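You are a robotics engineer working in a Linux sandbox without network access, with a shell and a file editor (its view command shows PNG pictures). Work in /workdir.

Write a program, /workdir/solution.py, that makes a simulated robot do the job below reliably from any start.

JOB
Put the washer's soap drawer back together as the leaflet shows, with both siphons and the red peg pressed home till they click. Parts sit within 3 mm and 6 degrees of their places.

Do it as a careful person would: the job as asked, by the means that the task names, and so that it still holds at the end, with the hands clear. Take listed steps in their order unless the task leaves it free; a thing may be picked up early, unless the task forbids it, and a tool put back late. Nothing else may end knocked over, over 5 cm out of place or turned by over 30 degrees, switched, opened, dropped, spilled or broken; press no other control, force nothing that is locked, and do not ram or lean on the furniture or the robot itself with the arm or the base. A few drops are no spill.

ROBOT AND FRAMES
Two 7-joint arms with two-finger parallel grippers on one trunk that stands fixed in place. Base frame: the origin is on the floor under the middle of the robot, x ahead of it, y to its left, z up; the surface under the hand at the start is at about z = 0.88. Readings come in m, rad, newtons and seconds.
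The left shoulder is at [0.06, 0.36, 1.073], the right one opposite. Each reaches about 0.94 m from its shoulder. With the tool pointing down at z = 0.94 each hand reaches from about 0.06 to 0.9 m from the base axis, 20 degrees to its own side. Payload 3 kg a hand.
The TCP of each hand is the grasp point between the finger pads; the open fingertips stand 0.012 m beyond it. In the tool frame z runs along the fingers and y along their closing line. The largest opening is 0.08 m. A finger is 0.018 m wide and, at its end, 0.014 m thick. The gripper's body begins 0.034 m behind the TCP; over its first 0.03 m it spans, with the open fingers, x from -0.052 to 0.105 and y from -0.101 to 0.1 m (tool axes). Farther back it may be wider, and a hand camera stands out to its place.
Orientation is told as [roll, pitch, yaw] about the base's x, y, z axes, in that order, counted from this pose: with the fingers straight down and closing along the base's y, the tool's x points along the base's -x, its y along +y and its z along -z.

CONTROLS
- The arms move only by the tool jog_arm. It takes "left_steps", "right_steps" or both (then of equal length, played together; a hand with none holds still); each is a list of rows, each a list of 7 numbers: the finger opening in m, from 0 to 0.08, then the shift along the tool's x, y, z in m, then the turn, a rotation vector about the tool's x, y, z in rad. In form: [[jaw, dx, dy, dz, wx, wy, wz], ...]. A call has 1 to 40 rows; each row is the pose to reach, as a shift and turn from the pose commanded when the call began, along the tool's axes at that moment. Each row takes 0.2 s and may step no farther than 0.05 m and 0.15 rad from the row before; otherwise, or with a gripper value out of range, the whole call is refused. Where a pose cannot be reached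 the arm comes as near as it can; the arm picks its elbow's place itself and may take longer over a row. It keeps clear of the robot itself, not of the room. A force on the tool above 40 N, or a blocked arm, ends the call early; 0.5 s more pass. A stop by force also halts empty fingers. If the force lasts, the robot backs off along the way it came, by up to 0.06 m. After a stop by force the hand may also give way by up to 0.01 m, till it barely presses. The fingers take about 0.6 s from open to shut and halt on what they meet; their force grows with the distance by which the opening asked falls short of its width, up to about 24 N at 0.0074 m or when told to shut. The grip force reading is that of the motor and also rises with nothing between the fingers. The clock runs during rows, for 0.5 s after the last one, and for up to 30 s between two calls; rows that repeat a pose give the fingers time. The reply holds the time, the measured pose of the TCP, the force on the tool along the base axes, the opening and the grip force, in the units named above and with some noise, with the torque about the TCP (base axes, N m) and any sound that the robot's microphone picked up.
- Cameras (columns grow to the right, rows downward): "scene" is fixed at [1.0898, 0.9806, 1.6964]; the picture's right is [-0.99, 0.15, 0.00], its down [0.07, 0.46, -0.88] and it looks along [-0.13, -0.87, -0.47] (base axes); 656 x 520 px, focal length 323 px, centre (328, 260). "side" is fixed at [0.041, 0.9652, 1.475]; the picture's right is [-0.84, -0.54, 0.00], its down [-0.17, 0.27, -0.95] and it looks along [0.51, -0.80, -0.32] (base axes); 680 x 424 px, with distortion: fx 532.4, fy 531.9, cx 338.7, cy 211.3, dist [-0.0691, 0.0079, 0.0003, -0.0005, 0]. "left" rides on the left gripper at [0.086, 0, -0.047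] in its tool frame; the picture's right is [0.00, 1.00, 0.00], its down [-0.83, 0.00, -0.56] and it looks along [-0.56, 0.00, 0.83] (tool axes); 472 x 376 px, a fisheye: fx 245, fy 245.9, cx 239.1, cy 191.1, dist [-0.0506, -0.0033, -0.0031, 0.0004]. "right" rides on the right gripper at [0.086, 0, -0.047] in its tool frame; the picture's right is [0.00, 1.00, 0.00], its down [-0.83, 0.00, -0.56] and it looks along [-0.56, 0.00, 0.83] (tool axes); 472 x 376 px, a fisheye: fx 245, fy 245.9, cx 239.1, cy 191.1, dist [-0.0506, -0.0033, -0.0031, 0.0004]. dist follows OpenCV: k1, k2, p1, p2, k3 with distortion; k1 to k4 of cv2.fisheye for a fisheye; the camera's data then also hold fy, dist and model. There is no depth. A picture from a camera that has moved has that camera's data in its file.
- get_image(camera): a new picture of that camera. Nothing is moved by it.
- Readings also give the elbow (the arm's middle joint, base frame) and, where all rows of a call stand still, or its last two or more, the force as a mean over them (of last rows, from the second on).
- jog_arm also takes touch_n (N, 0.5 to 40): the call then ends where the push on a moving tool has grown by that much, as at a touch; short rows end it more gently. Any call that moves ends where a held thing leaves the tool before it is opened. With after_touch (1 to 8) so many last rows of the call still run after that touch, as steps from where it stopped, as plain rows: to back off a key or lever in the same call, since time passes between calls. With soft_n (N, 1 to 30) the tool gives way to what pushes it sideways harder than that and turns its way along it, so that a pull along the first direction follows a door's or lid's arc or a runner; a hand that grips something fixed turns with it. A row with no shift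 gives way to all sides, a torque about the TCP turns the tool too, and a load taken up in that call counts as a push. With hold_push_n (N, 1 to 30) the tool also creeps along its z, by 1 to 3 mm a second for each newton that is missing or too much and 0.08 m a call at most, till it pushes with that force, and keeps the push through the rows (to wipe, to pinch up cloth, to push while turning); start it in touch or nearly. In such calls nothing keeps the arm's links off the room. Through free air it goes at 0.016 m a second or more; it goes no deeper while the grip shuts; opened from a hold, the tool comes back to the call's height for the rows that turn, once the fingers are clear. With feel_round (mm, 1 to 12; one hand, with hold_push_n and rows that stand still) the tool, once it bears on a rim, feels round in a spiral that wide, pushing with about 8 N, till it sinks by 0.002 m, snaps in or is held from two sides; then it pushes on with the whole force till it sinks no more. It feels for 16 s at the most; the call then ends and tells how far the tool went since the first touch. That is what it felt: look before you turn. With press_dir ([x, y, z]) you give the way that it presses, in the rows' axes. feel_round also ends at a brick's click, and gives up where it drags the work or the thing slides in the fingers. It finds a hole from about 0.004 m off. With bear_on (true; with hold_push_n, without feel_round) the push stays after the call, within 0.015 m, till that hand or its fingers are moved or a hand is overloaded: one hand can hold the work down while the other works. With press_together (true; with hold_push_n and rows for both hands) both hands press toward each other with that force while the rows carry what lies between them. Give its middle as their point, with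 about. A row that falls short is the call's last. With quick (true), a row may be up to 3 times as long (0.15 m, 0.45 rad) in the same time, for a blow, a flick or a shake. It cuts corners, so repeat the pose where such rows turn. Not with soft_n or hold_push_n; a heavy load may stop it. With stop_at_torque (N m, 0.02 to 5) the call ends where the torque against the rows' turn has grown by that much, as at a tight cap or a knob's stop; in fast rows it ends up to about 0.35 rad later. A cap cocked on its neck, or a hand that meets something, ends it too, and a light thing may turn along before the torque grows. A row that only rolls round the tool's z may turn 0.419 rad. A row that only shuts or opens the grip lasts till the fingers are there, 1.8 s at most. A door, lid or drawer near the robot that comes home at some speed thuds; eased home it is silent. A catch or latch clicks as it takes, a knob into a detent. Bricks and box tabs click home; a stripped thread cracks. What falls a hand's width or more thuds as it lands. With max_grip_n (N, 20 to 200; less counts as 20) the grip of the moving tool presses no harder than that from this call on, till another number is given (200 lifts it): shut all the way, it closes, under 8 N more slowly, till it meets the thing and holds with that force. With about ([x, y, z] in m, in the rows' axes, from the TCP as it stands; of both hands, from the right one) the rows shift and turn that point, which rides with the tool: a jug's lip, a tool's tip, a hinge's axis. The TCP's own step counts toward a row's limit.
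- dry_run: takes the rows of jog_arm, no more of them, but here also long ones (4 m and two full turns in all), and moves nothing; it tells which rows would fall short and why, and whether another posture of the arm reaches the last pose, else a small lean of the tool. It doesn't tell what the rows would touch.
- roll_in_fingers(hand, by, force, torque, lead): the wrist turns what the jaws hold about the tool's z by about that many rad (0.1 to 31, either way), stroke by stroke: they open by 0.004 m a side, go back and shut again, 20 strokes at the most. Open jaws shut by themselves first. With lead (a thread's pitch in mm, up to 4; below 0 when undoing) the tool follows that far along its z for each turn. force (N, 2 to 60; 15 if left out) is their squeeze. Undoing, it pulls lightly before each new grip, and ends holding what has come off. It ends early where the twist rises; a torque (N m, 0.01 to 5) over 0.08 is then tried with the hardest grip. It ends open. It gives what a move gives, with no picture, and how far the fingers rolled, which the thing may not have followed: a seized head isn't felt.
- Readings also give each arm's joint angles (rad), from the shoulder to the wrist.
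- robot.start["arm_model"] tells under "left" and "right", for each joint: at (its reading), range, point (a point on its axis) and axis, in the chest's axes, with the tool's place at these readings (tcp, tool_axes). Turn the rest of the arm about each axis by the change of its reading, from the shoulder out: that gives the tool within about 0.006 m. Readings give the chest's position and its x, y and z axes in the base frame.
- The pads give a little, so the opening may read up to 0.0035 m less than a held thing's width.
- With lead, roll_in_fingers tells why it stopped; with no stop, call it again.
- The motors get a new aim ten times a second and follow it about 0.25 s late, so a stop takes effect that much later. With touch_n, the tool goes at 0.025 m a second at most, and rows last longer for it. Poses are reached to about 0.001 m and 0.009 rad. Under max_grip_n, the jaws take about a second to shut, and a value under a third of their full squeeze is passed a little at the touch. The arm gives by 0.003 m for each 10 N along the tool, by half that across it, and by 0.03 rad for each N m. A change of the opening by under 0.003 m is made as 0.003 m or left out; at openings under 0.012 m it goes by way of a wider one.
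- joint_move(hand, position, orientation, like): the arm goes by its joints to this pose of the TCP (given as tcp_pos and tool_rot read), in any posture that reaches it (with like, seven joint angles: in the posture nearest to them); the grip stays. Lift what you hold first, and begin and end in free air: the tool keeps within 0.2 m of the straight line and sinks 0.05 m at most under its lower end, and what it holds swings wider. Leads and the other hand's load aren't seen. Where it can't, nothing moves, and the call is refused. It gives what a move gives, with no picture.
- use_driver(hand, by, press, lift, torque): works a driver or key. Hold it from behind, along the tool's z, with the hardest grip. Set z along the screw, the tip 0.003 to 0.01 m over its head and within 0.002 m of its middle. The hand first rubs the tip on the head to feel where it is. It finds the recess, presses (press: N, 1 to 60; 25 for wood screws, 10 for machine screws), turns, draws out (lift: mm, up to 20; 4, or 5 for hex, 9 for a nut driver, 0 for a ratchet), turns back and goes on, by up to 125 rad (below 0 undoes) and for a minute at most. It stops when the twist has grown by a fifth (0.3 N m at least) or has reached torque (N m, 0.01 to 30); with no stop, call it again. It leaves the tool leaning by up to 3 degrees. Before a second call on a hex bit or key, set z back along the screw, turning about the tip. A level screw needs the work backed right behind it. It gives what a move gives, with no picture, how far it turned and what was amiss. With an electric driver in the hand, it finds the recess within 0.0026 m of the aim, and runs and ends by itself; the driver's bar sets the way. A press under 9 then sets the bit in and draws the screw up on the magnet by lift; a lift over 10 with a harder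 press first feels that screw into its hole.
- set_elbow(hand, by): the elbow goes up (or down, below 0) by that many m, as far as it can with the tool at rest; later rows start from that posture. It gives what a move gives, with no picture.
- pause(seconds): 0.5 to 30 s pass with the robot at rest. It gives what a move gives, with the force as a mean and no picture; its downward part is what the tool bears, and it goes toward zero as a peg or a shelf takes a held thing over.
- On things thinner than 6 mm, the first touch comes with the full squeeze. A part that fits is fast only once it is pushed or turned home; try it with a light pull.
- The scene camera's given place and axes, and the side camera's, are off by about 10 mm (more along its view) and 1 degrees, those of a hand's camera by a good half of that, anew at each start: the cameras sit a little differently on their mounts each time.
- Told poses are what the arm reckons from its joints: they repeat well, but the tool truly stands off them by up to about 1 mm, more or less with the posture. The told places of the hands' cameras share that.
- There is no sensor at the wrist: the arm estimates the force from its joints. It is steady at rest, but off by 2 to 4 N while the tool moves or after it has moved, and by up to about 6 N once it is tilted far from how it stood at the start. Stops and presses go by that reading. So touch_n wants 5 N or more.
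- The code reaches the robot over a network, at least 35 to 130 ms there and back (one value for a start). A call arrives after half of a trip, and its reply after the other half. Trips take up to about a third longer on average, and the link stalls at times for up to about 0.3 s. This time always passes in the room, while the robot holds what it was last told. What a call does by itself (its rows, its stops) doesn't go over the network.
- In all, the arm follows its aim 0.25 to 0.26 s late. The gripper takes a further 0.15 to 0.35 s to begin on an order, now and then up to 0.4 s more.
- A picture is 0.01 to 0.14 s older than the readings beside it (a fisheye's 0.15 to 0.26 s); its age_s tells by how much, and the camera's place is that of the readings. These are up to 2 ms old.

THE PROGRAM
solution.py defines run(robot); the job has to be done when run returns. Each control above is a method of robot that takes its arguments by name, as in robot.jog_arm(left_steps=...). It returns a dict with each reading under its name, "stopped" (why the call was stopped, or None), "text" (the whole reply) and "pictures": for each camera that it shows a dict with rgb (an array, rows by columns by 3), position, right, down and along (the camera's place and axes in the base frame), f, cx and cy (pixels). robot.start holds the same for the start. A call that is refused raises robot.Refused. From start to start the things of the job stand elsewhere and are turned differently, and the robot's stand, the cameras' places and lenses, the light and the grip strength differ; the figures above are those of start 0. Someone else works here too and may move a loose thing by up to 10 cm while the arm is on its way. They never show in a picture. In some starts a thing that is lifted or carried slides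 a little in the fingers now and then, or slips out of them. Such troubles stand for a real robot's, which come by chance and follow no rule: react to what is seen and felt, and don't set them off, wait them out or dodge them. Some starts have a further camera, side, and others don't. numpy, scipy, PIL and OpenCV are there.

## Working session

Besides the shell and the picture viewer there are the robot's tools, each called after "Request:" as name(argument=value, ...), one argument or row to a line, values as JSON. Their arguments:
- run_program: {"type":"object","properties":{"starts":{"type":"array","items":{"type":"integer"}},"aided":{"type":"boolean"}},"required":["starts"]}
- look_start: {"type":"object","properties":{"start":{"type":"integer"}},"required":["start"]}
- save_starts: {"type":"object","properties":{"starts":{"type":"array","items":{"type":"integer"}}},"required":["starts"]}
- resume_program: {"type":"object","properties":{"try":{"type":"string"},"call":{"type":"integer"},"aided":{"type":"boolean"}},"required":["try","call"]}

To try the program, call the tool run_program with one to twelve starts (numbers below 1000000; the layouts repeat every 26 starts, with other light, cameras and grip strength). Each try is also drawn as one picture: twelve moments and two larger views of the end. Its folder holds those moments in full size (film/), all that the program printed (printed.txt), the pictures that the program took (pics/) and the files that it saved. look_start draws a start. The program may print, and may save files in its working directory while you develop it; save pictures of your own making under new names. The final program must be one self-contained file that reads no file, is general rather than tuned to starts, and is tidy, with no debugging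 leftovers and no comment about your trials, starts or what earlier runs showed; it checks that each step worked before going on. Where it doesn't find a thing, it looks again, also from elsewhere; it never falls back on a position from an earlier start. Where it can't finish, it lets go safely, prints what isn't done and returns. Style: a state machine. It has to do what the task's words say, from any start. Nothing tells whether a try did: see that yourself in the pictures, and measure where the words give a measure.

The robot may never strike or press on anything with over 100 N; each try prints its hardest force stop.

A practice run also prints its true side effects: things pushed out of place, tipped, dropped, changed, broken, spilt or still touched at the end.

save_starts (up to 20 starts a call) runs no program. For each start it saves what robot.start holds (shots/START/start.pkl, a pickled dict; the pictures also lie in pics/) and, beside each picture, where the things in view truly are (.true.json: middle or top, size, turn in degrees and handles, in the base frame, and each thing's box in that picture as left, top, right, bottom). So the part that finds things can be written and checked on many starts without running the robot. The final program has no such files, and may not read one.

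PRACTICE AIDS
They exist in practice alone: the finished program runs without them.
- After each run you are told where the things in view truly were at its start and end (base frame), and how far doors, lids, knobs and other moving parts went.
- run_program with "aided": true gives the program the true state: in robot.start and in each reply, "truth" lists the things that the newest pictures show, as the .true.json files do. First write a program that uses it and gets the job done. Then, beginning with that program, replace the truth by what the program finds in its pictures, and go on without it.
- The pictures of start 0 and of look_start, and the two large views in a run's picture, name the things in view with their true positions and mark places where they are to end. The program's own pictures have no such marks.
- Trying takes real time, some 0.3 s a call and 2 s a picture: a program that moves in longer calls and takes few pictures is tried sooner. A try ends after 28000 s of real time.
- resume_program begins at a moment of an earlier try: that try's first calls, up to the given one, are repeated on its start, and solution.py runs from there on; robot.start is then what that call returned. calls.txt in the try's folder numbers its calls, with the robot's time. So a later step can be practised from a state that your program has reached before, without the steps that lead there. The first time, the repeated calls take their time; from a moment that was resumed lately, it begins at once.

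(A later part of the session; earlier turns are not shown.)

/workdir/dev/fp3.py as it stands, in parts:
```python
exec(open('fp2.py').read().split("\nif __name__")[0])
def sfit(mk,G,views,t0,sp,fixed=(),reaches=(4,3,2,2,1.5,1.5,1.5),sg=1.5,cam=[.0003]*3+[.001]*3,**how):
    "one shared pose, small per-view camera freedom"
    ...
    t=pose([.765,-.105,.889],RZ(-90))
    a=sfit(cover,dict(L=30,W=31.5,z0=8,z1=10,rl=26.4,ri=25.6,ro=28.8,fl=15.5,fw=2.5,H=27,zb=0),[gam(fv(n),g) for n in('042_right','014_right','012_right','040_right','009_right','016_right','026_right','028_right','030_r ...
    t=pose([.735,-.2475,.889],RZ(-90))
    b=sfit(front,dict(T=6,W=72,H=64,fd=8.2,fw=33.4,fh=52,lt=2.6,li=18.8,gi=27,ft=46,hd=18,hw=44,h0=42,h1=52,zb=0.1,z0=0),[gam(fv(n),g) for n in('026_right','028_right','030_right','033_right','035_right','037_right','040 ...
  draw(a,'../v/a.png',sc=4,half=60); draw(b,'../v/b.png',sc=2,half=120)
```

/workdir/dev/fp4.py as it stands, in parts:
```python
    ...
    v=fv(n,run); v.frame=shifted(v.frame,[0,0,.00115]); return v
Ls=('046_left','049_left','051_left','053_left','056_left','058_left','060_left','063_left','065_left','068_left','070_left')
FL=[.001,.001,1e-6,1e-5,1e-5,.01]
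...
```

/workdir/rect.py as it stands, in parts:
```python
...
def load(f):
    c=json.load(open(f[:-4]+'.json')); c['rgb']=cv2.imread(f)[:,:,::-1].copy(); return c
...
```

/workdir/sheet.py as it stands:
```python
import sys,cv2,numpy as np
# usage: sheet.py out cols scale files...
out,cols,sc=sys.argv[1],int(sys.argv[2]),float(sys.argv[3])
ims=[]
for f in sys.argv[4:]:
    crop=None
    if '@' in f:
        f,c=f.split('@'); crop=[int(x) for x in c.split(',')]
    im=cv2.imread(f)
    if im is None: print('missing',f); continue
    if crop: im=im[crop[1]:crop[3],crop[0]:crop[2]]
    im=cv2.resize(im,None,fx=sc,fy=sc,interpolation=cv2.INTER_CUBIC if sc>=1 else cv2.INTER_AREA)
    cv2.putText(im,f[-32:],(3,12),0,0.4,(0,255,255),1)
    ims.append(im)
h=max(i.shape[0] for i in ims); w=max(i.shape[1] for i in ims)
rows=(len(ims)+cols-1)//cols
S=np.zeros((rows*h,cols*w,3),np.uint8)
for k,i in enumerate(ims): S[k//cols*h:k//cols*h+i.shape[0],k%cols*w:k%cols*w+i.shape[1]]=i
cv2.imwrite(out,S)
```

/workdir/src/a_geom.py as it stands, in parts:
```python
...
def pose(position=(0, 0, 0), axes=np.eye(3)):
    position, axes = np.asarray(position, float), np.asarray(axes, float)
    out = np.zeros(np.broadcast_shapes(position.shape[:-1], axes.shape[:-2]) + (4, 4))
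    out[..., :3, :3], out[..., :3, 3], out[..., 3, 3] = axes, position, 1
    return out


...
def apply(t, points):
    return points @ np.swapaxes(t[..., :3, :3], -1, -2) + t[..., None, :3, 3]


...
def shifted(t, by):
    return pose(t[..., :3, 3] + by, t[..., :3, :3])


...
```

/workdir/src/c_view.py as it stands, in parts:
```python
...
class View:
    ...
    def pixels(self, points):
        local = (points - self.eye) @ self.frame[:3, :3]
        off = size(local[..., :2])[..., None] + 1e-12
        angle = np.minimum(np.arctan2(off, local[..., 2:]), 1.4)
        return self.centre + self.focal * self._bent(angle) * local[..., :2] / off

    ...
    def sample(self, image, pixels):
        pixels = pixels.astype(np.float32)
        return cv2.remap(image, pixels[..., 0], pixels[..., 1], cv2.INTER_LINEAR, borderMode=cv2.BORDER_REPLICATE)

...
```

View /workdir/v/a.png

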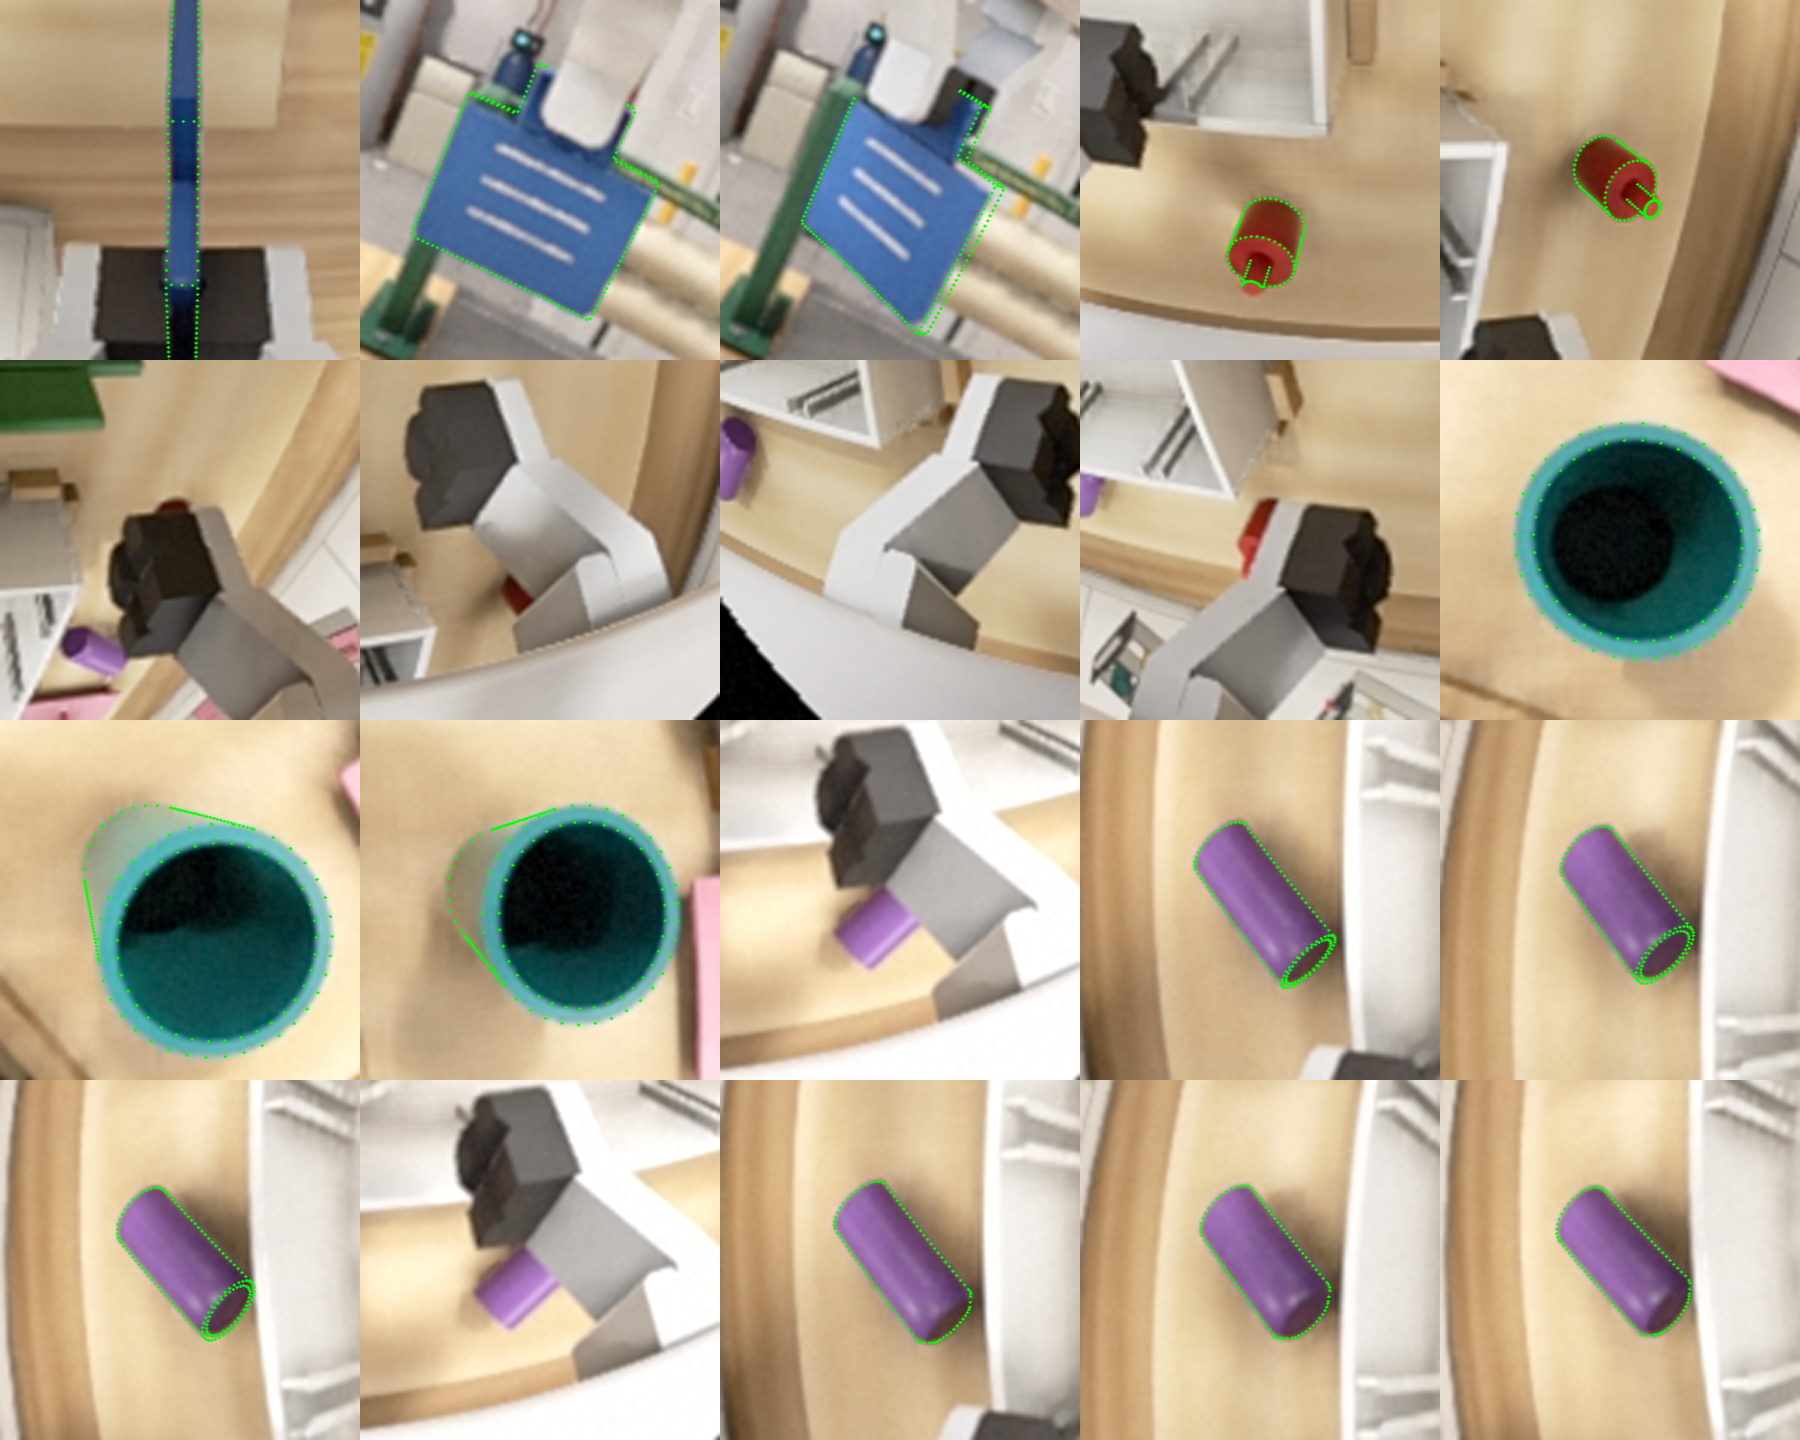

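View /workdir/v/b.png

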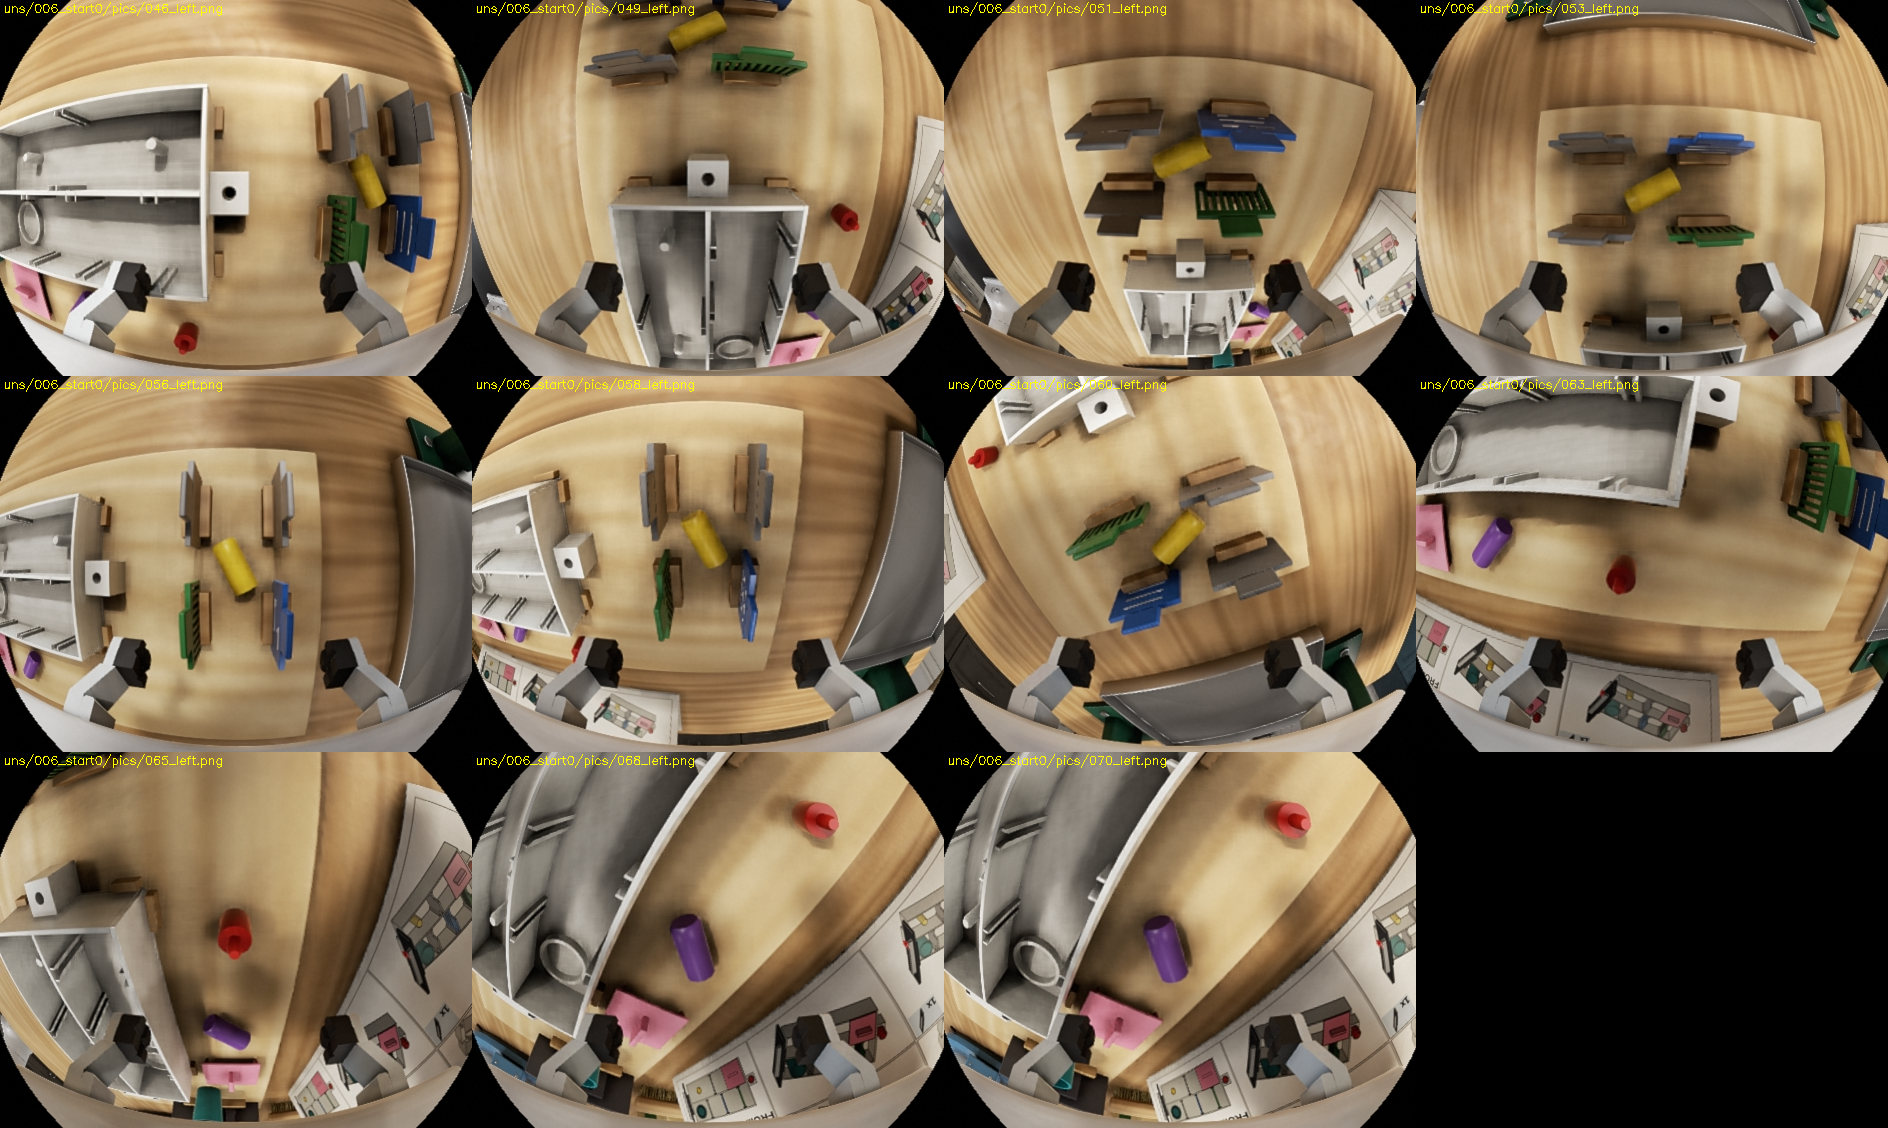

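```bash
cd /workdir; python3 - <<'E'
import pickle,numpy as np
np.set_printoptions(precision=4,suppress=True,linewidth=150)
for n in (0,21):
    st=pickle.load(open(f'shots/{n}/start.pkl','rb'))
    print([k for k in st.keys()])
    for h in('left','right'):
        print(h,st['arm_model'][h]); print(st[h+'_joint angles'],st[h+'_tcp_pos'],st[h+'_elbow'])
    print(st['chest position'],st['chest axes'])
import glob
print({tuple(pickle.load(open(f,'rb'))['chest position']) for f in glob.glob('shots/*/start.pkl')})
E
python3 sheet.py v/a.png 3 1 shots/{0,6,8,21,16,25}/pics/000_scene.png
```

```text
['stopped', 'text', 'clock', 'left_tcp_pos', 'left_tool_rot', 'left_contact_force', 'left_ft_torque', 'left_gripper_width', 'left_finger_force', 'left_joint angles', 'left_elbow', 'right_tcp_pos', 'right_tool_rot', 'right_contact_force', 'right_ft_torque', 'right_gripper_width', 'right_finger_force', 'right_joint angles', 'right_elbow', 'chest position', 'chest axes', 'pictures', 'arm_model']
left {'at': [0.10699, -0.11641, 0.10856, 1.9525, 0.01292, 1.30498, 0.21136], 'range': [[-2.86234, 2.86234], [-1.72788, 1.72788], [-2.86234, 2.86234], [0.10472, 3.03687], [-2.86234, 2.86234], [-0.57596, 3.12414], [-3.64774, 2.07694]], 'point': [[0.06, 0.36, 0.0], [0.06, 0.36, 0.0], [0.0235, 0.3639, 0.3139], [0.1035, 0.3463, 0.3234], [0.4868, 0.263, 0.3021], [0.4868, 0.263, 0.3021], [0.5728, 0.2446, 0.195]], 'axis': [[0.0, 0.0, -1.0], [0.1067, 0.9943, 0.0], [0.1155, -0.0124, -0.9932], [0.2131, 0.977, 0.0126], [-0.9434, 0.2024, 0.2628], [0.2098, 0.9778, 0.0001], [0.0, -0.0002, 1.0]], 'slides': [False, False, False, False, False, False, False], 'tcp': [0.5728, 0.2446, 0.095], 'tool_axes': [[-1.0, 0.0, 0.0], [0.0, 1.0, 0.0002], [0.0, 0.0002, -1.0]]}
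[0.106, -0.117, 0.108, 1.953, 0.012, 1.306, 0.211] [0.5727, 0.2446, 1.168] [0.1039, 0.346, 1.3959]
right {'at': [0.15411, -0.05044, 0.08657, 1.86646, 0.00471, 1.32575, 0.23911], 'range': [[-2.86234, 2.86234], [-1.72788, 1.72788], [-2.86234, 2.86234], [0.10472, 3.03687], [-2.86234, 2.86234], [-0.57596, 3.12414], [-3.64774, 2.07694]], 'point': [[0.06, -0.36, 0.0], [0.06, -0.36, 0.0], [0.0442, -0.3624, 0.3156], [0.1243, -0.3428, 0.3197], [0.5055, -0.2493, 0.3065], [0.5055, -0.2493, 0.3065], [0.591, -0.2285, 0.1995]], 'axis': [[0.0, 0.0, 1.0], [-0.1535, 0.9882, 0.0], [-0.0499, -0.0077, 0.9987], [-0.2382, 0.9712, -0.0044], [0.9424, 0.2301, -0.2429], [-0.2371, 0.9715, 0.0001], [-0.0003, 0.0001, -1.0]], 'slides': [False, False, False, False, False, False, False], 'tcp': [0.5909, -0.2285, 0.0995], 'tool_axes': [[-1.0, -0.0003, 0.0003], [-0.0003, 1.0, 0.0001], [-0.0003, 0.0001, -1.0]]}
[0.154, -0.051, 0.087, 1.866, 0.005, 1.326, 0.239] [0.591, -0.2284, 1.1725] [0.1241, -0.343, 1.3929]
[-0.0001, 0.0, 1.0729] [[1.0, 0.0, 0.0], [0.0, 1.0, 0.0], [0.0, 0.0, 1.0]]
['stopped', 'text', 'clock', 'left_tcp_pos', 'left_tool_rot', 'left_contact_force', 'left_ft_torque', 'left_gripper_width', 'left_finger_force', 'left_joint angles', 'left_elbow', 'right_tcp_pos', 'right_tool_rot', 'right_contact_force', 'right_ft_torque', 'right_gripper_width', 'right_finger_force', 'right_joint angles', 'right_elbow', 'chest position', 'chest axes', 'pictures', 'arm_model']
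left {'at': [0.11327, 0.05655, 0.10297, 1.6804, -0.00506, 1.40324, 0.21729], 'range': [[-2.86234, 2.86234], [-1.72788, 1.72788], [-2.86234, 2.86234], [0.10472, 3.03687], [-2.86234, 2.86234], [-0.57596, 3.12414], [-3.64774, 2.07694]], 'point': [[0.06, 0.36, 0.0], [0.06, 0.36, 0.0], [0.0778, 0.358, 0.3155], [0.1582, 0.3403, 0.3109], [0.5415, 0.2563, 0.3288], [0.5415, 0.2563, 0.3288], [0.6276, 0.2373, 0.2219]], 'axis': [[0.0, 0.0, -1.0], [0.113, 0.9936, 0.0], [-0.0562, 0.0064, -0.9984], [0.2143, 0.9768, -0.0058], [-0.9632, 0.2123, 0.1651], [0.2151, 0.9766, -0.0009], [-0.0014, 0.0012, 1.0]], 'slides': [False, False, False, False, False, False, False], 'tcp': [0.6277, 0.2372, 0.1219], 'tool_axes': [[-1.0, -0.0005, -0.0014], [-0.0005, 1.0, -0.0012], [0.0014, -0.0012, -1.0]]}
[0.113, 0.056, 0.103, 1.681, -0.005, 1.403, 0.216] [0.6278, 0.2372, 1.1949] [0.1581, 0.34, 1.384]
right {'at': [0.10385, -0.39898, 0.10123, 2.3185, 0.04189, 1.22051, 0.18378], 'range': [[-2.86234, 2.86234], [-1.72788, 1.72788], [-2.86234, 2.86234], [0.10472, 3.03687], [-2.86234, 2.86234], [-0.57596, 3.12414], [-3.64774, 2.07694]], 'point': [[0.06, -0.36, 0.0], [0.06, -0.36, 0.0], [-0.0621, -0.3727, 0.2912], [0.0123, -0.3566, 0.3231], [0.3941, -0.2825, 0.2687], [0.3941, -0.2825, 0.2687], [0.4807, -0.2665, 0.1617]], 'axis': [[0.0, 0.0, 1.0], [-0.1036, 0.9946, 0.0], [-0.3863, -0.0403, 0.9215], [-0.1957, 0.9799, -0.0393], [0.9236, 0.1707, -0.3432], [-0.1817, 0.9833, 0.0001], [0.0, 0.0001, -1.0]], 'slides': [False, False, False, False, False, False, False], 'tcp': [0.4807, -0.2665, 0.0617], 'tool_axes': [[-1.0, 0.0011, 0.0], [0.0011, 1.0, 0.0001], [0.0, 0.0001, -1.0]]}
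[0.103, -0.4, 0.101, 2.318, 0.042, 1.22, 0.183] [0.4808, -0.2665, 1.1346] [0.012, -0.357, 1.3959]
[0.0001, 0.0, 1.073] [[1.0, 0.0, 0.0], [0.0, 1.0, 0.0], [0.0, 0.0, 1.0]]
{(0.0002, -0.0, 1.0731), (0.0, 0.0, 1.073), (-0.0001, 0.0, 1.0729), (0.0001, 0.0001, 1.073), (0.0, -0.0001, 1.073), (0.0001, 0.0, 1.0731), (-0.0, 0.0001, 1.0731), (0.0001, 0.0003, 1.0728), (0.0002, -0.0001, 1.073), (-0.0, -0.0001, 1.0729), (0.0001, 0.0, 1.073), (-0.0002, 0.0001, 1.073), (-0.0001, -0.0002, 1.073), (-0.0002, -0.0, 1.0731), (-0.0, -0.0, 1.0732), (-0.0002, 0.0001, 1.0729), (-0.0001, 0.0, 1.0731), (-0.0001, 0.0001, 1.073), (-0.0002, -0.0, 1.073), (0.0001, 0.0002, 1.073), (-0.0003, -0.0003, 1.0729), (-0.0001, -0.0, 1.073), (0.0001, 0.0001, 1.0731), (-0.0002, -0.0, 1.0729)}
```

View /workdir/v/a.png

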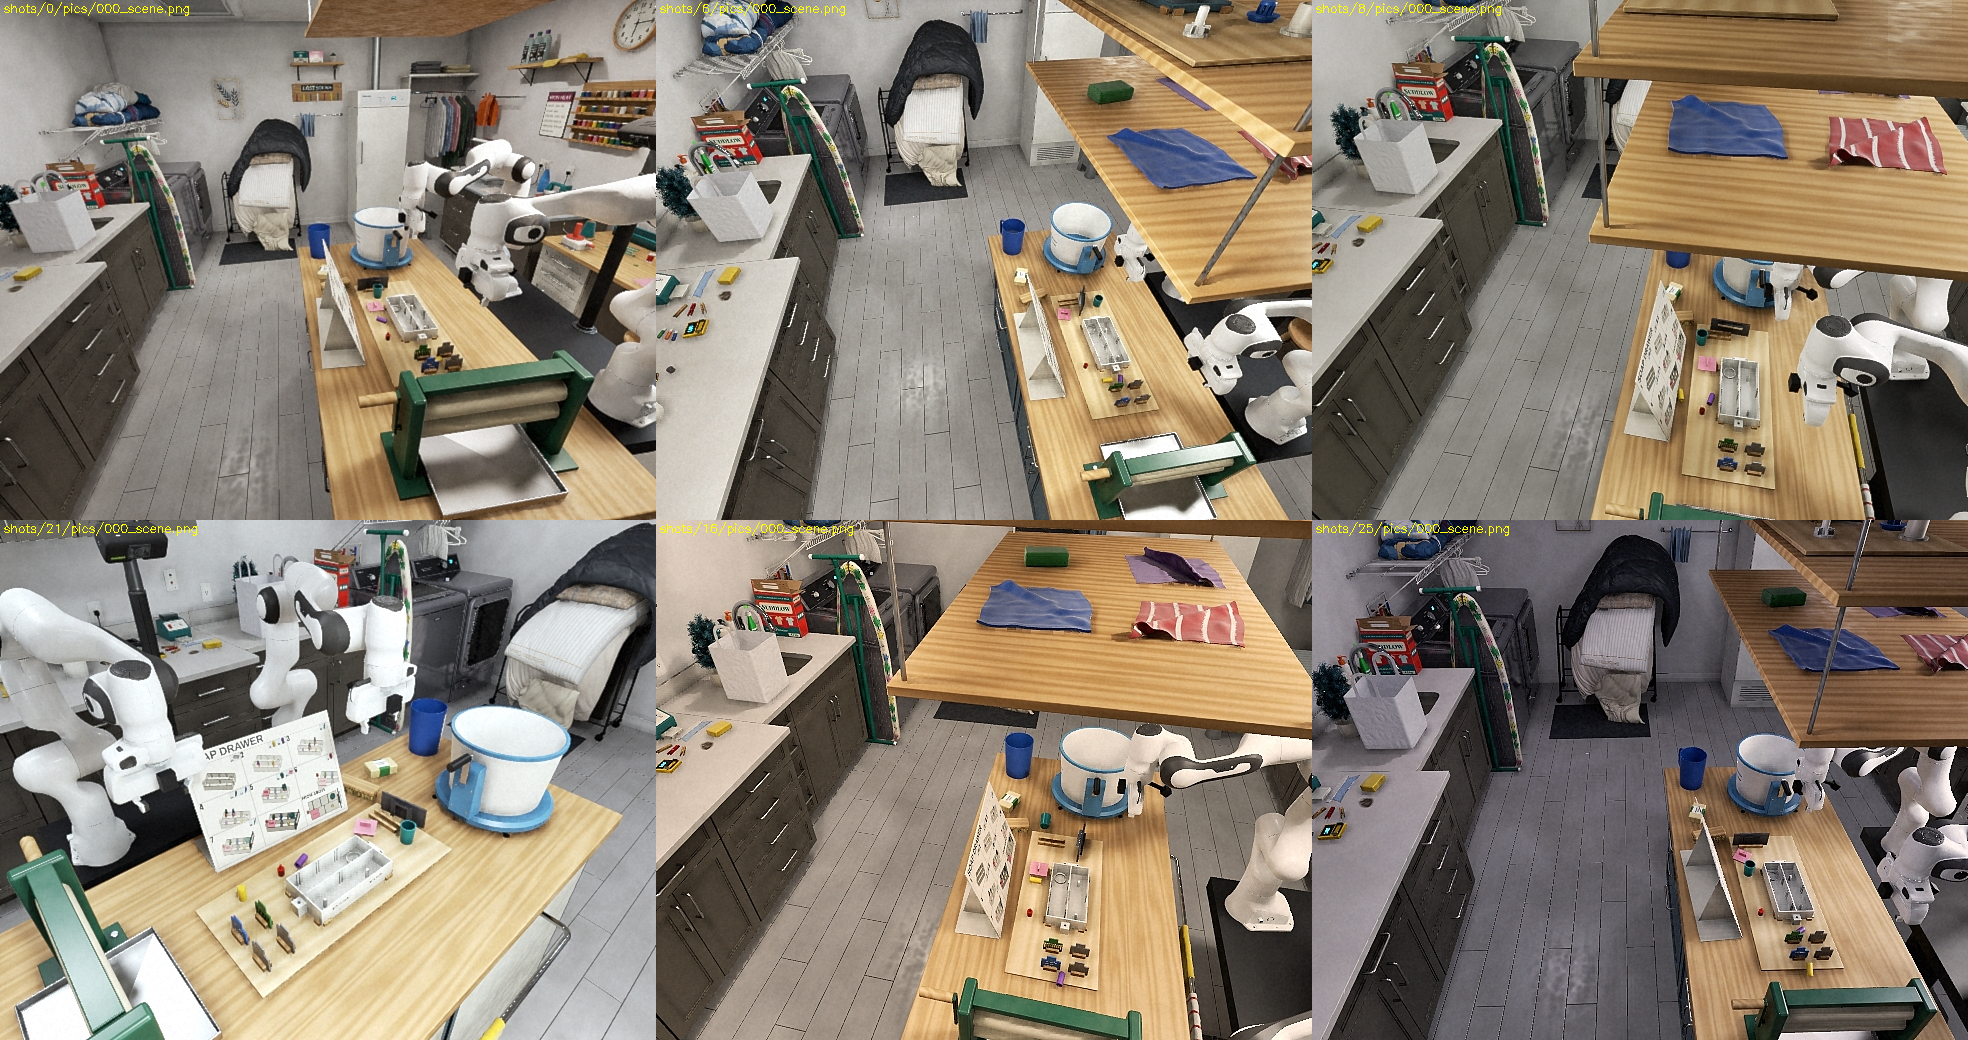

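```bash
cd /workdir/dev; cat > fp5.py <<'E'
exec(open('fp3.py').read().split("\nif __name__")[0])
def fz(n,run='006'):
    v=fv(n,run); v.frame=shifted(v.frame,[0,0,.00115]); return v
TB=pose([.655,0,.889],RZ(-90))
def top(v,x0,x1,y0,y1,z,res=.25):
    X,Y=np.meshgrid(np.arange(x0,x1,res),np.arange(y0,y1,res)); P=apply(TB,np.stack([X,Y,0*X+z],-1).reshape(-1,3)*MM).reshape(X.shape+(3,))
    im=v.sample(v.rgb,v.pixels(P)).copy()
    for x in range(int(math.ceil(x0/10))*10,x1,10):
        u=int((x-x0)/res); im[::6,u]=(0,255,255); cv2.putText(im,str(x),(u+1,10),0,.35,(0,0,255),1)
    for y in range(int(math.ceil(y0/10))*10,y1,10):
        u=int((y-y0)/res); im[u,::6]=(0,255,255); cv2.putText(im,str(y),(1,u-1),0,.35,(0,0,255),1)
    return im
a=[top(fz('056_left'),-290,-170,-90,70,14),top(fz('046_left'),-220,-100,-90,70,14),top(fz('033_right'),200,320,0,160,14),top(fz('030_right'),200,320,0,160,14)]
b=[top(fz('046_left'),-170,-50,-90,70,8),top(fz('049_left'),-170,-50,-90,70,8),top(fz('012_right'),50,170,-90,70,8),top(fz('035_left','005'),-170,-50,-90,70,8)]
cv2.imwrite('../v/a.png',np.vstack([np.hstack(a),np.hstack(b)])[:,:,::-1])
E
python3 fp5.py
```

```text
(no output)
```

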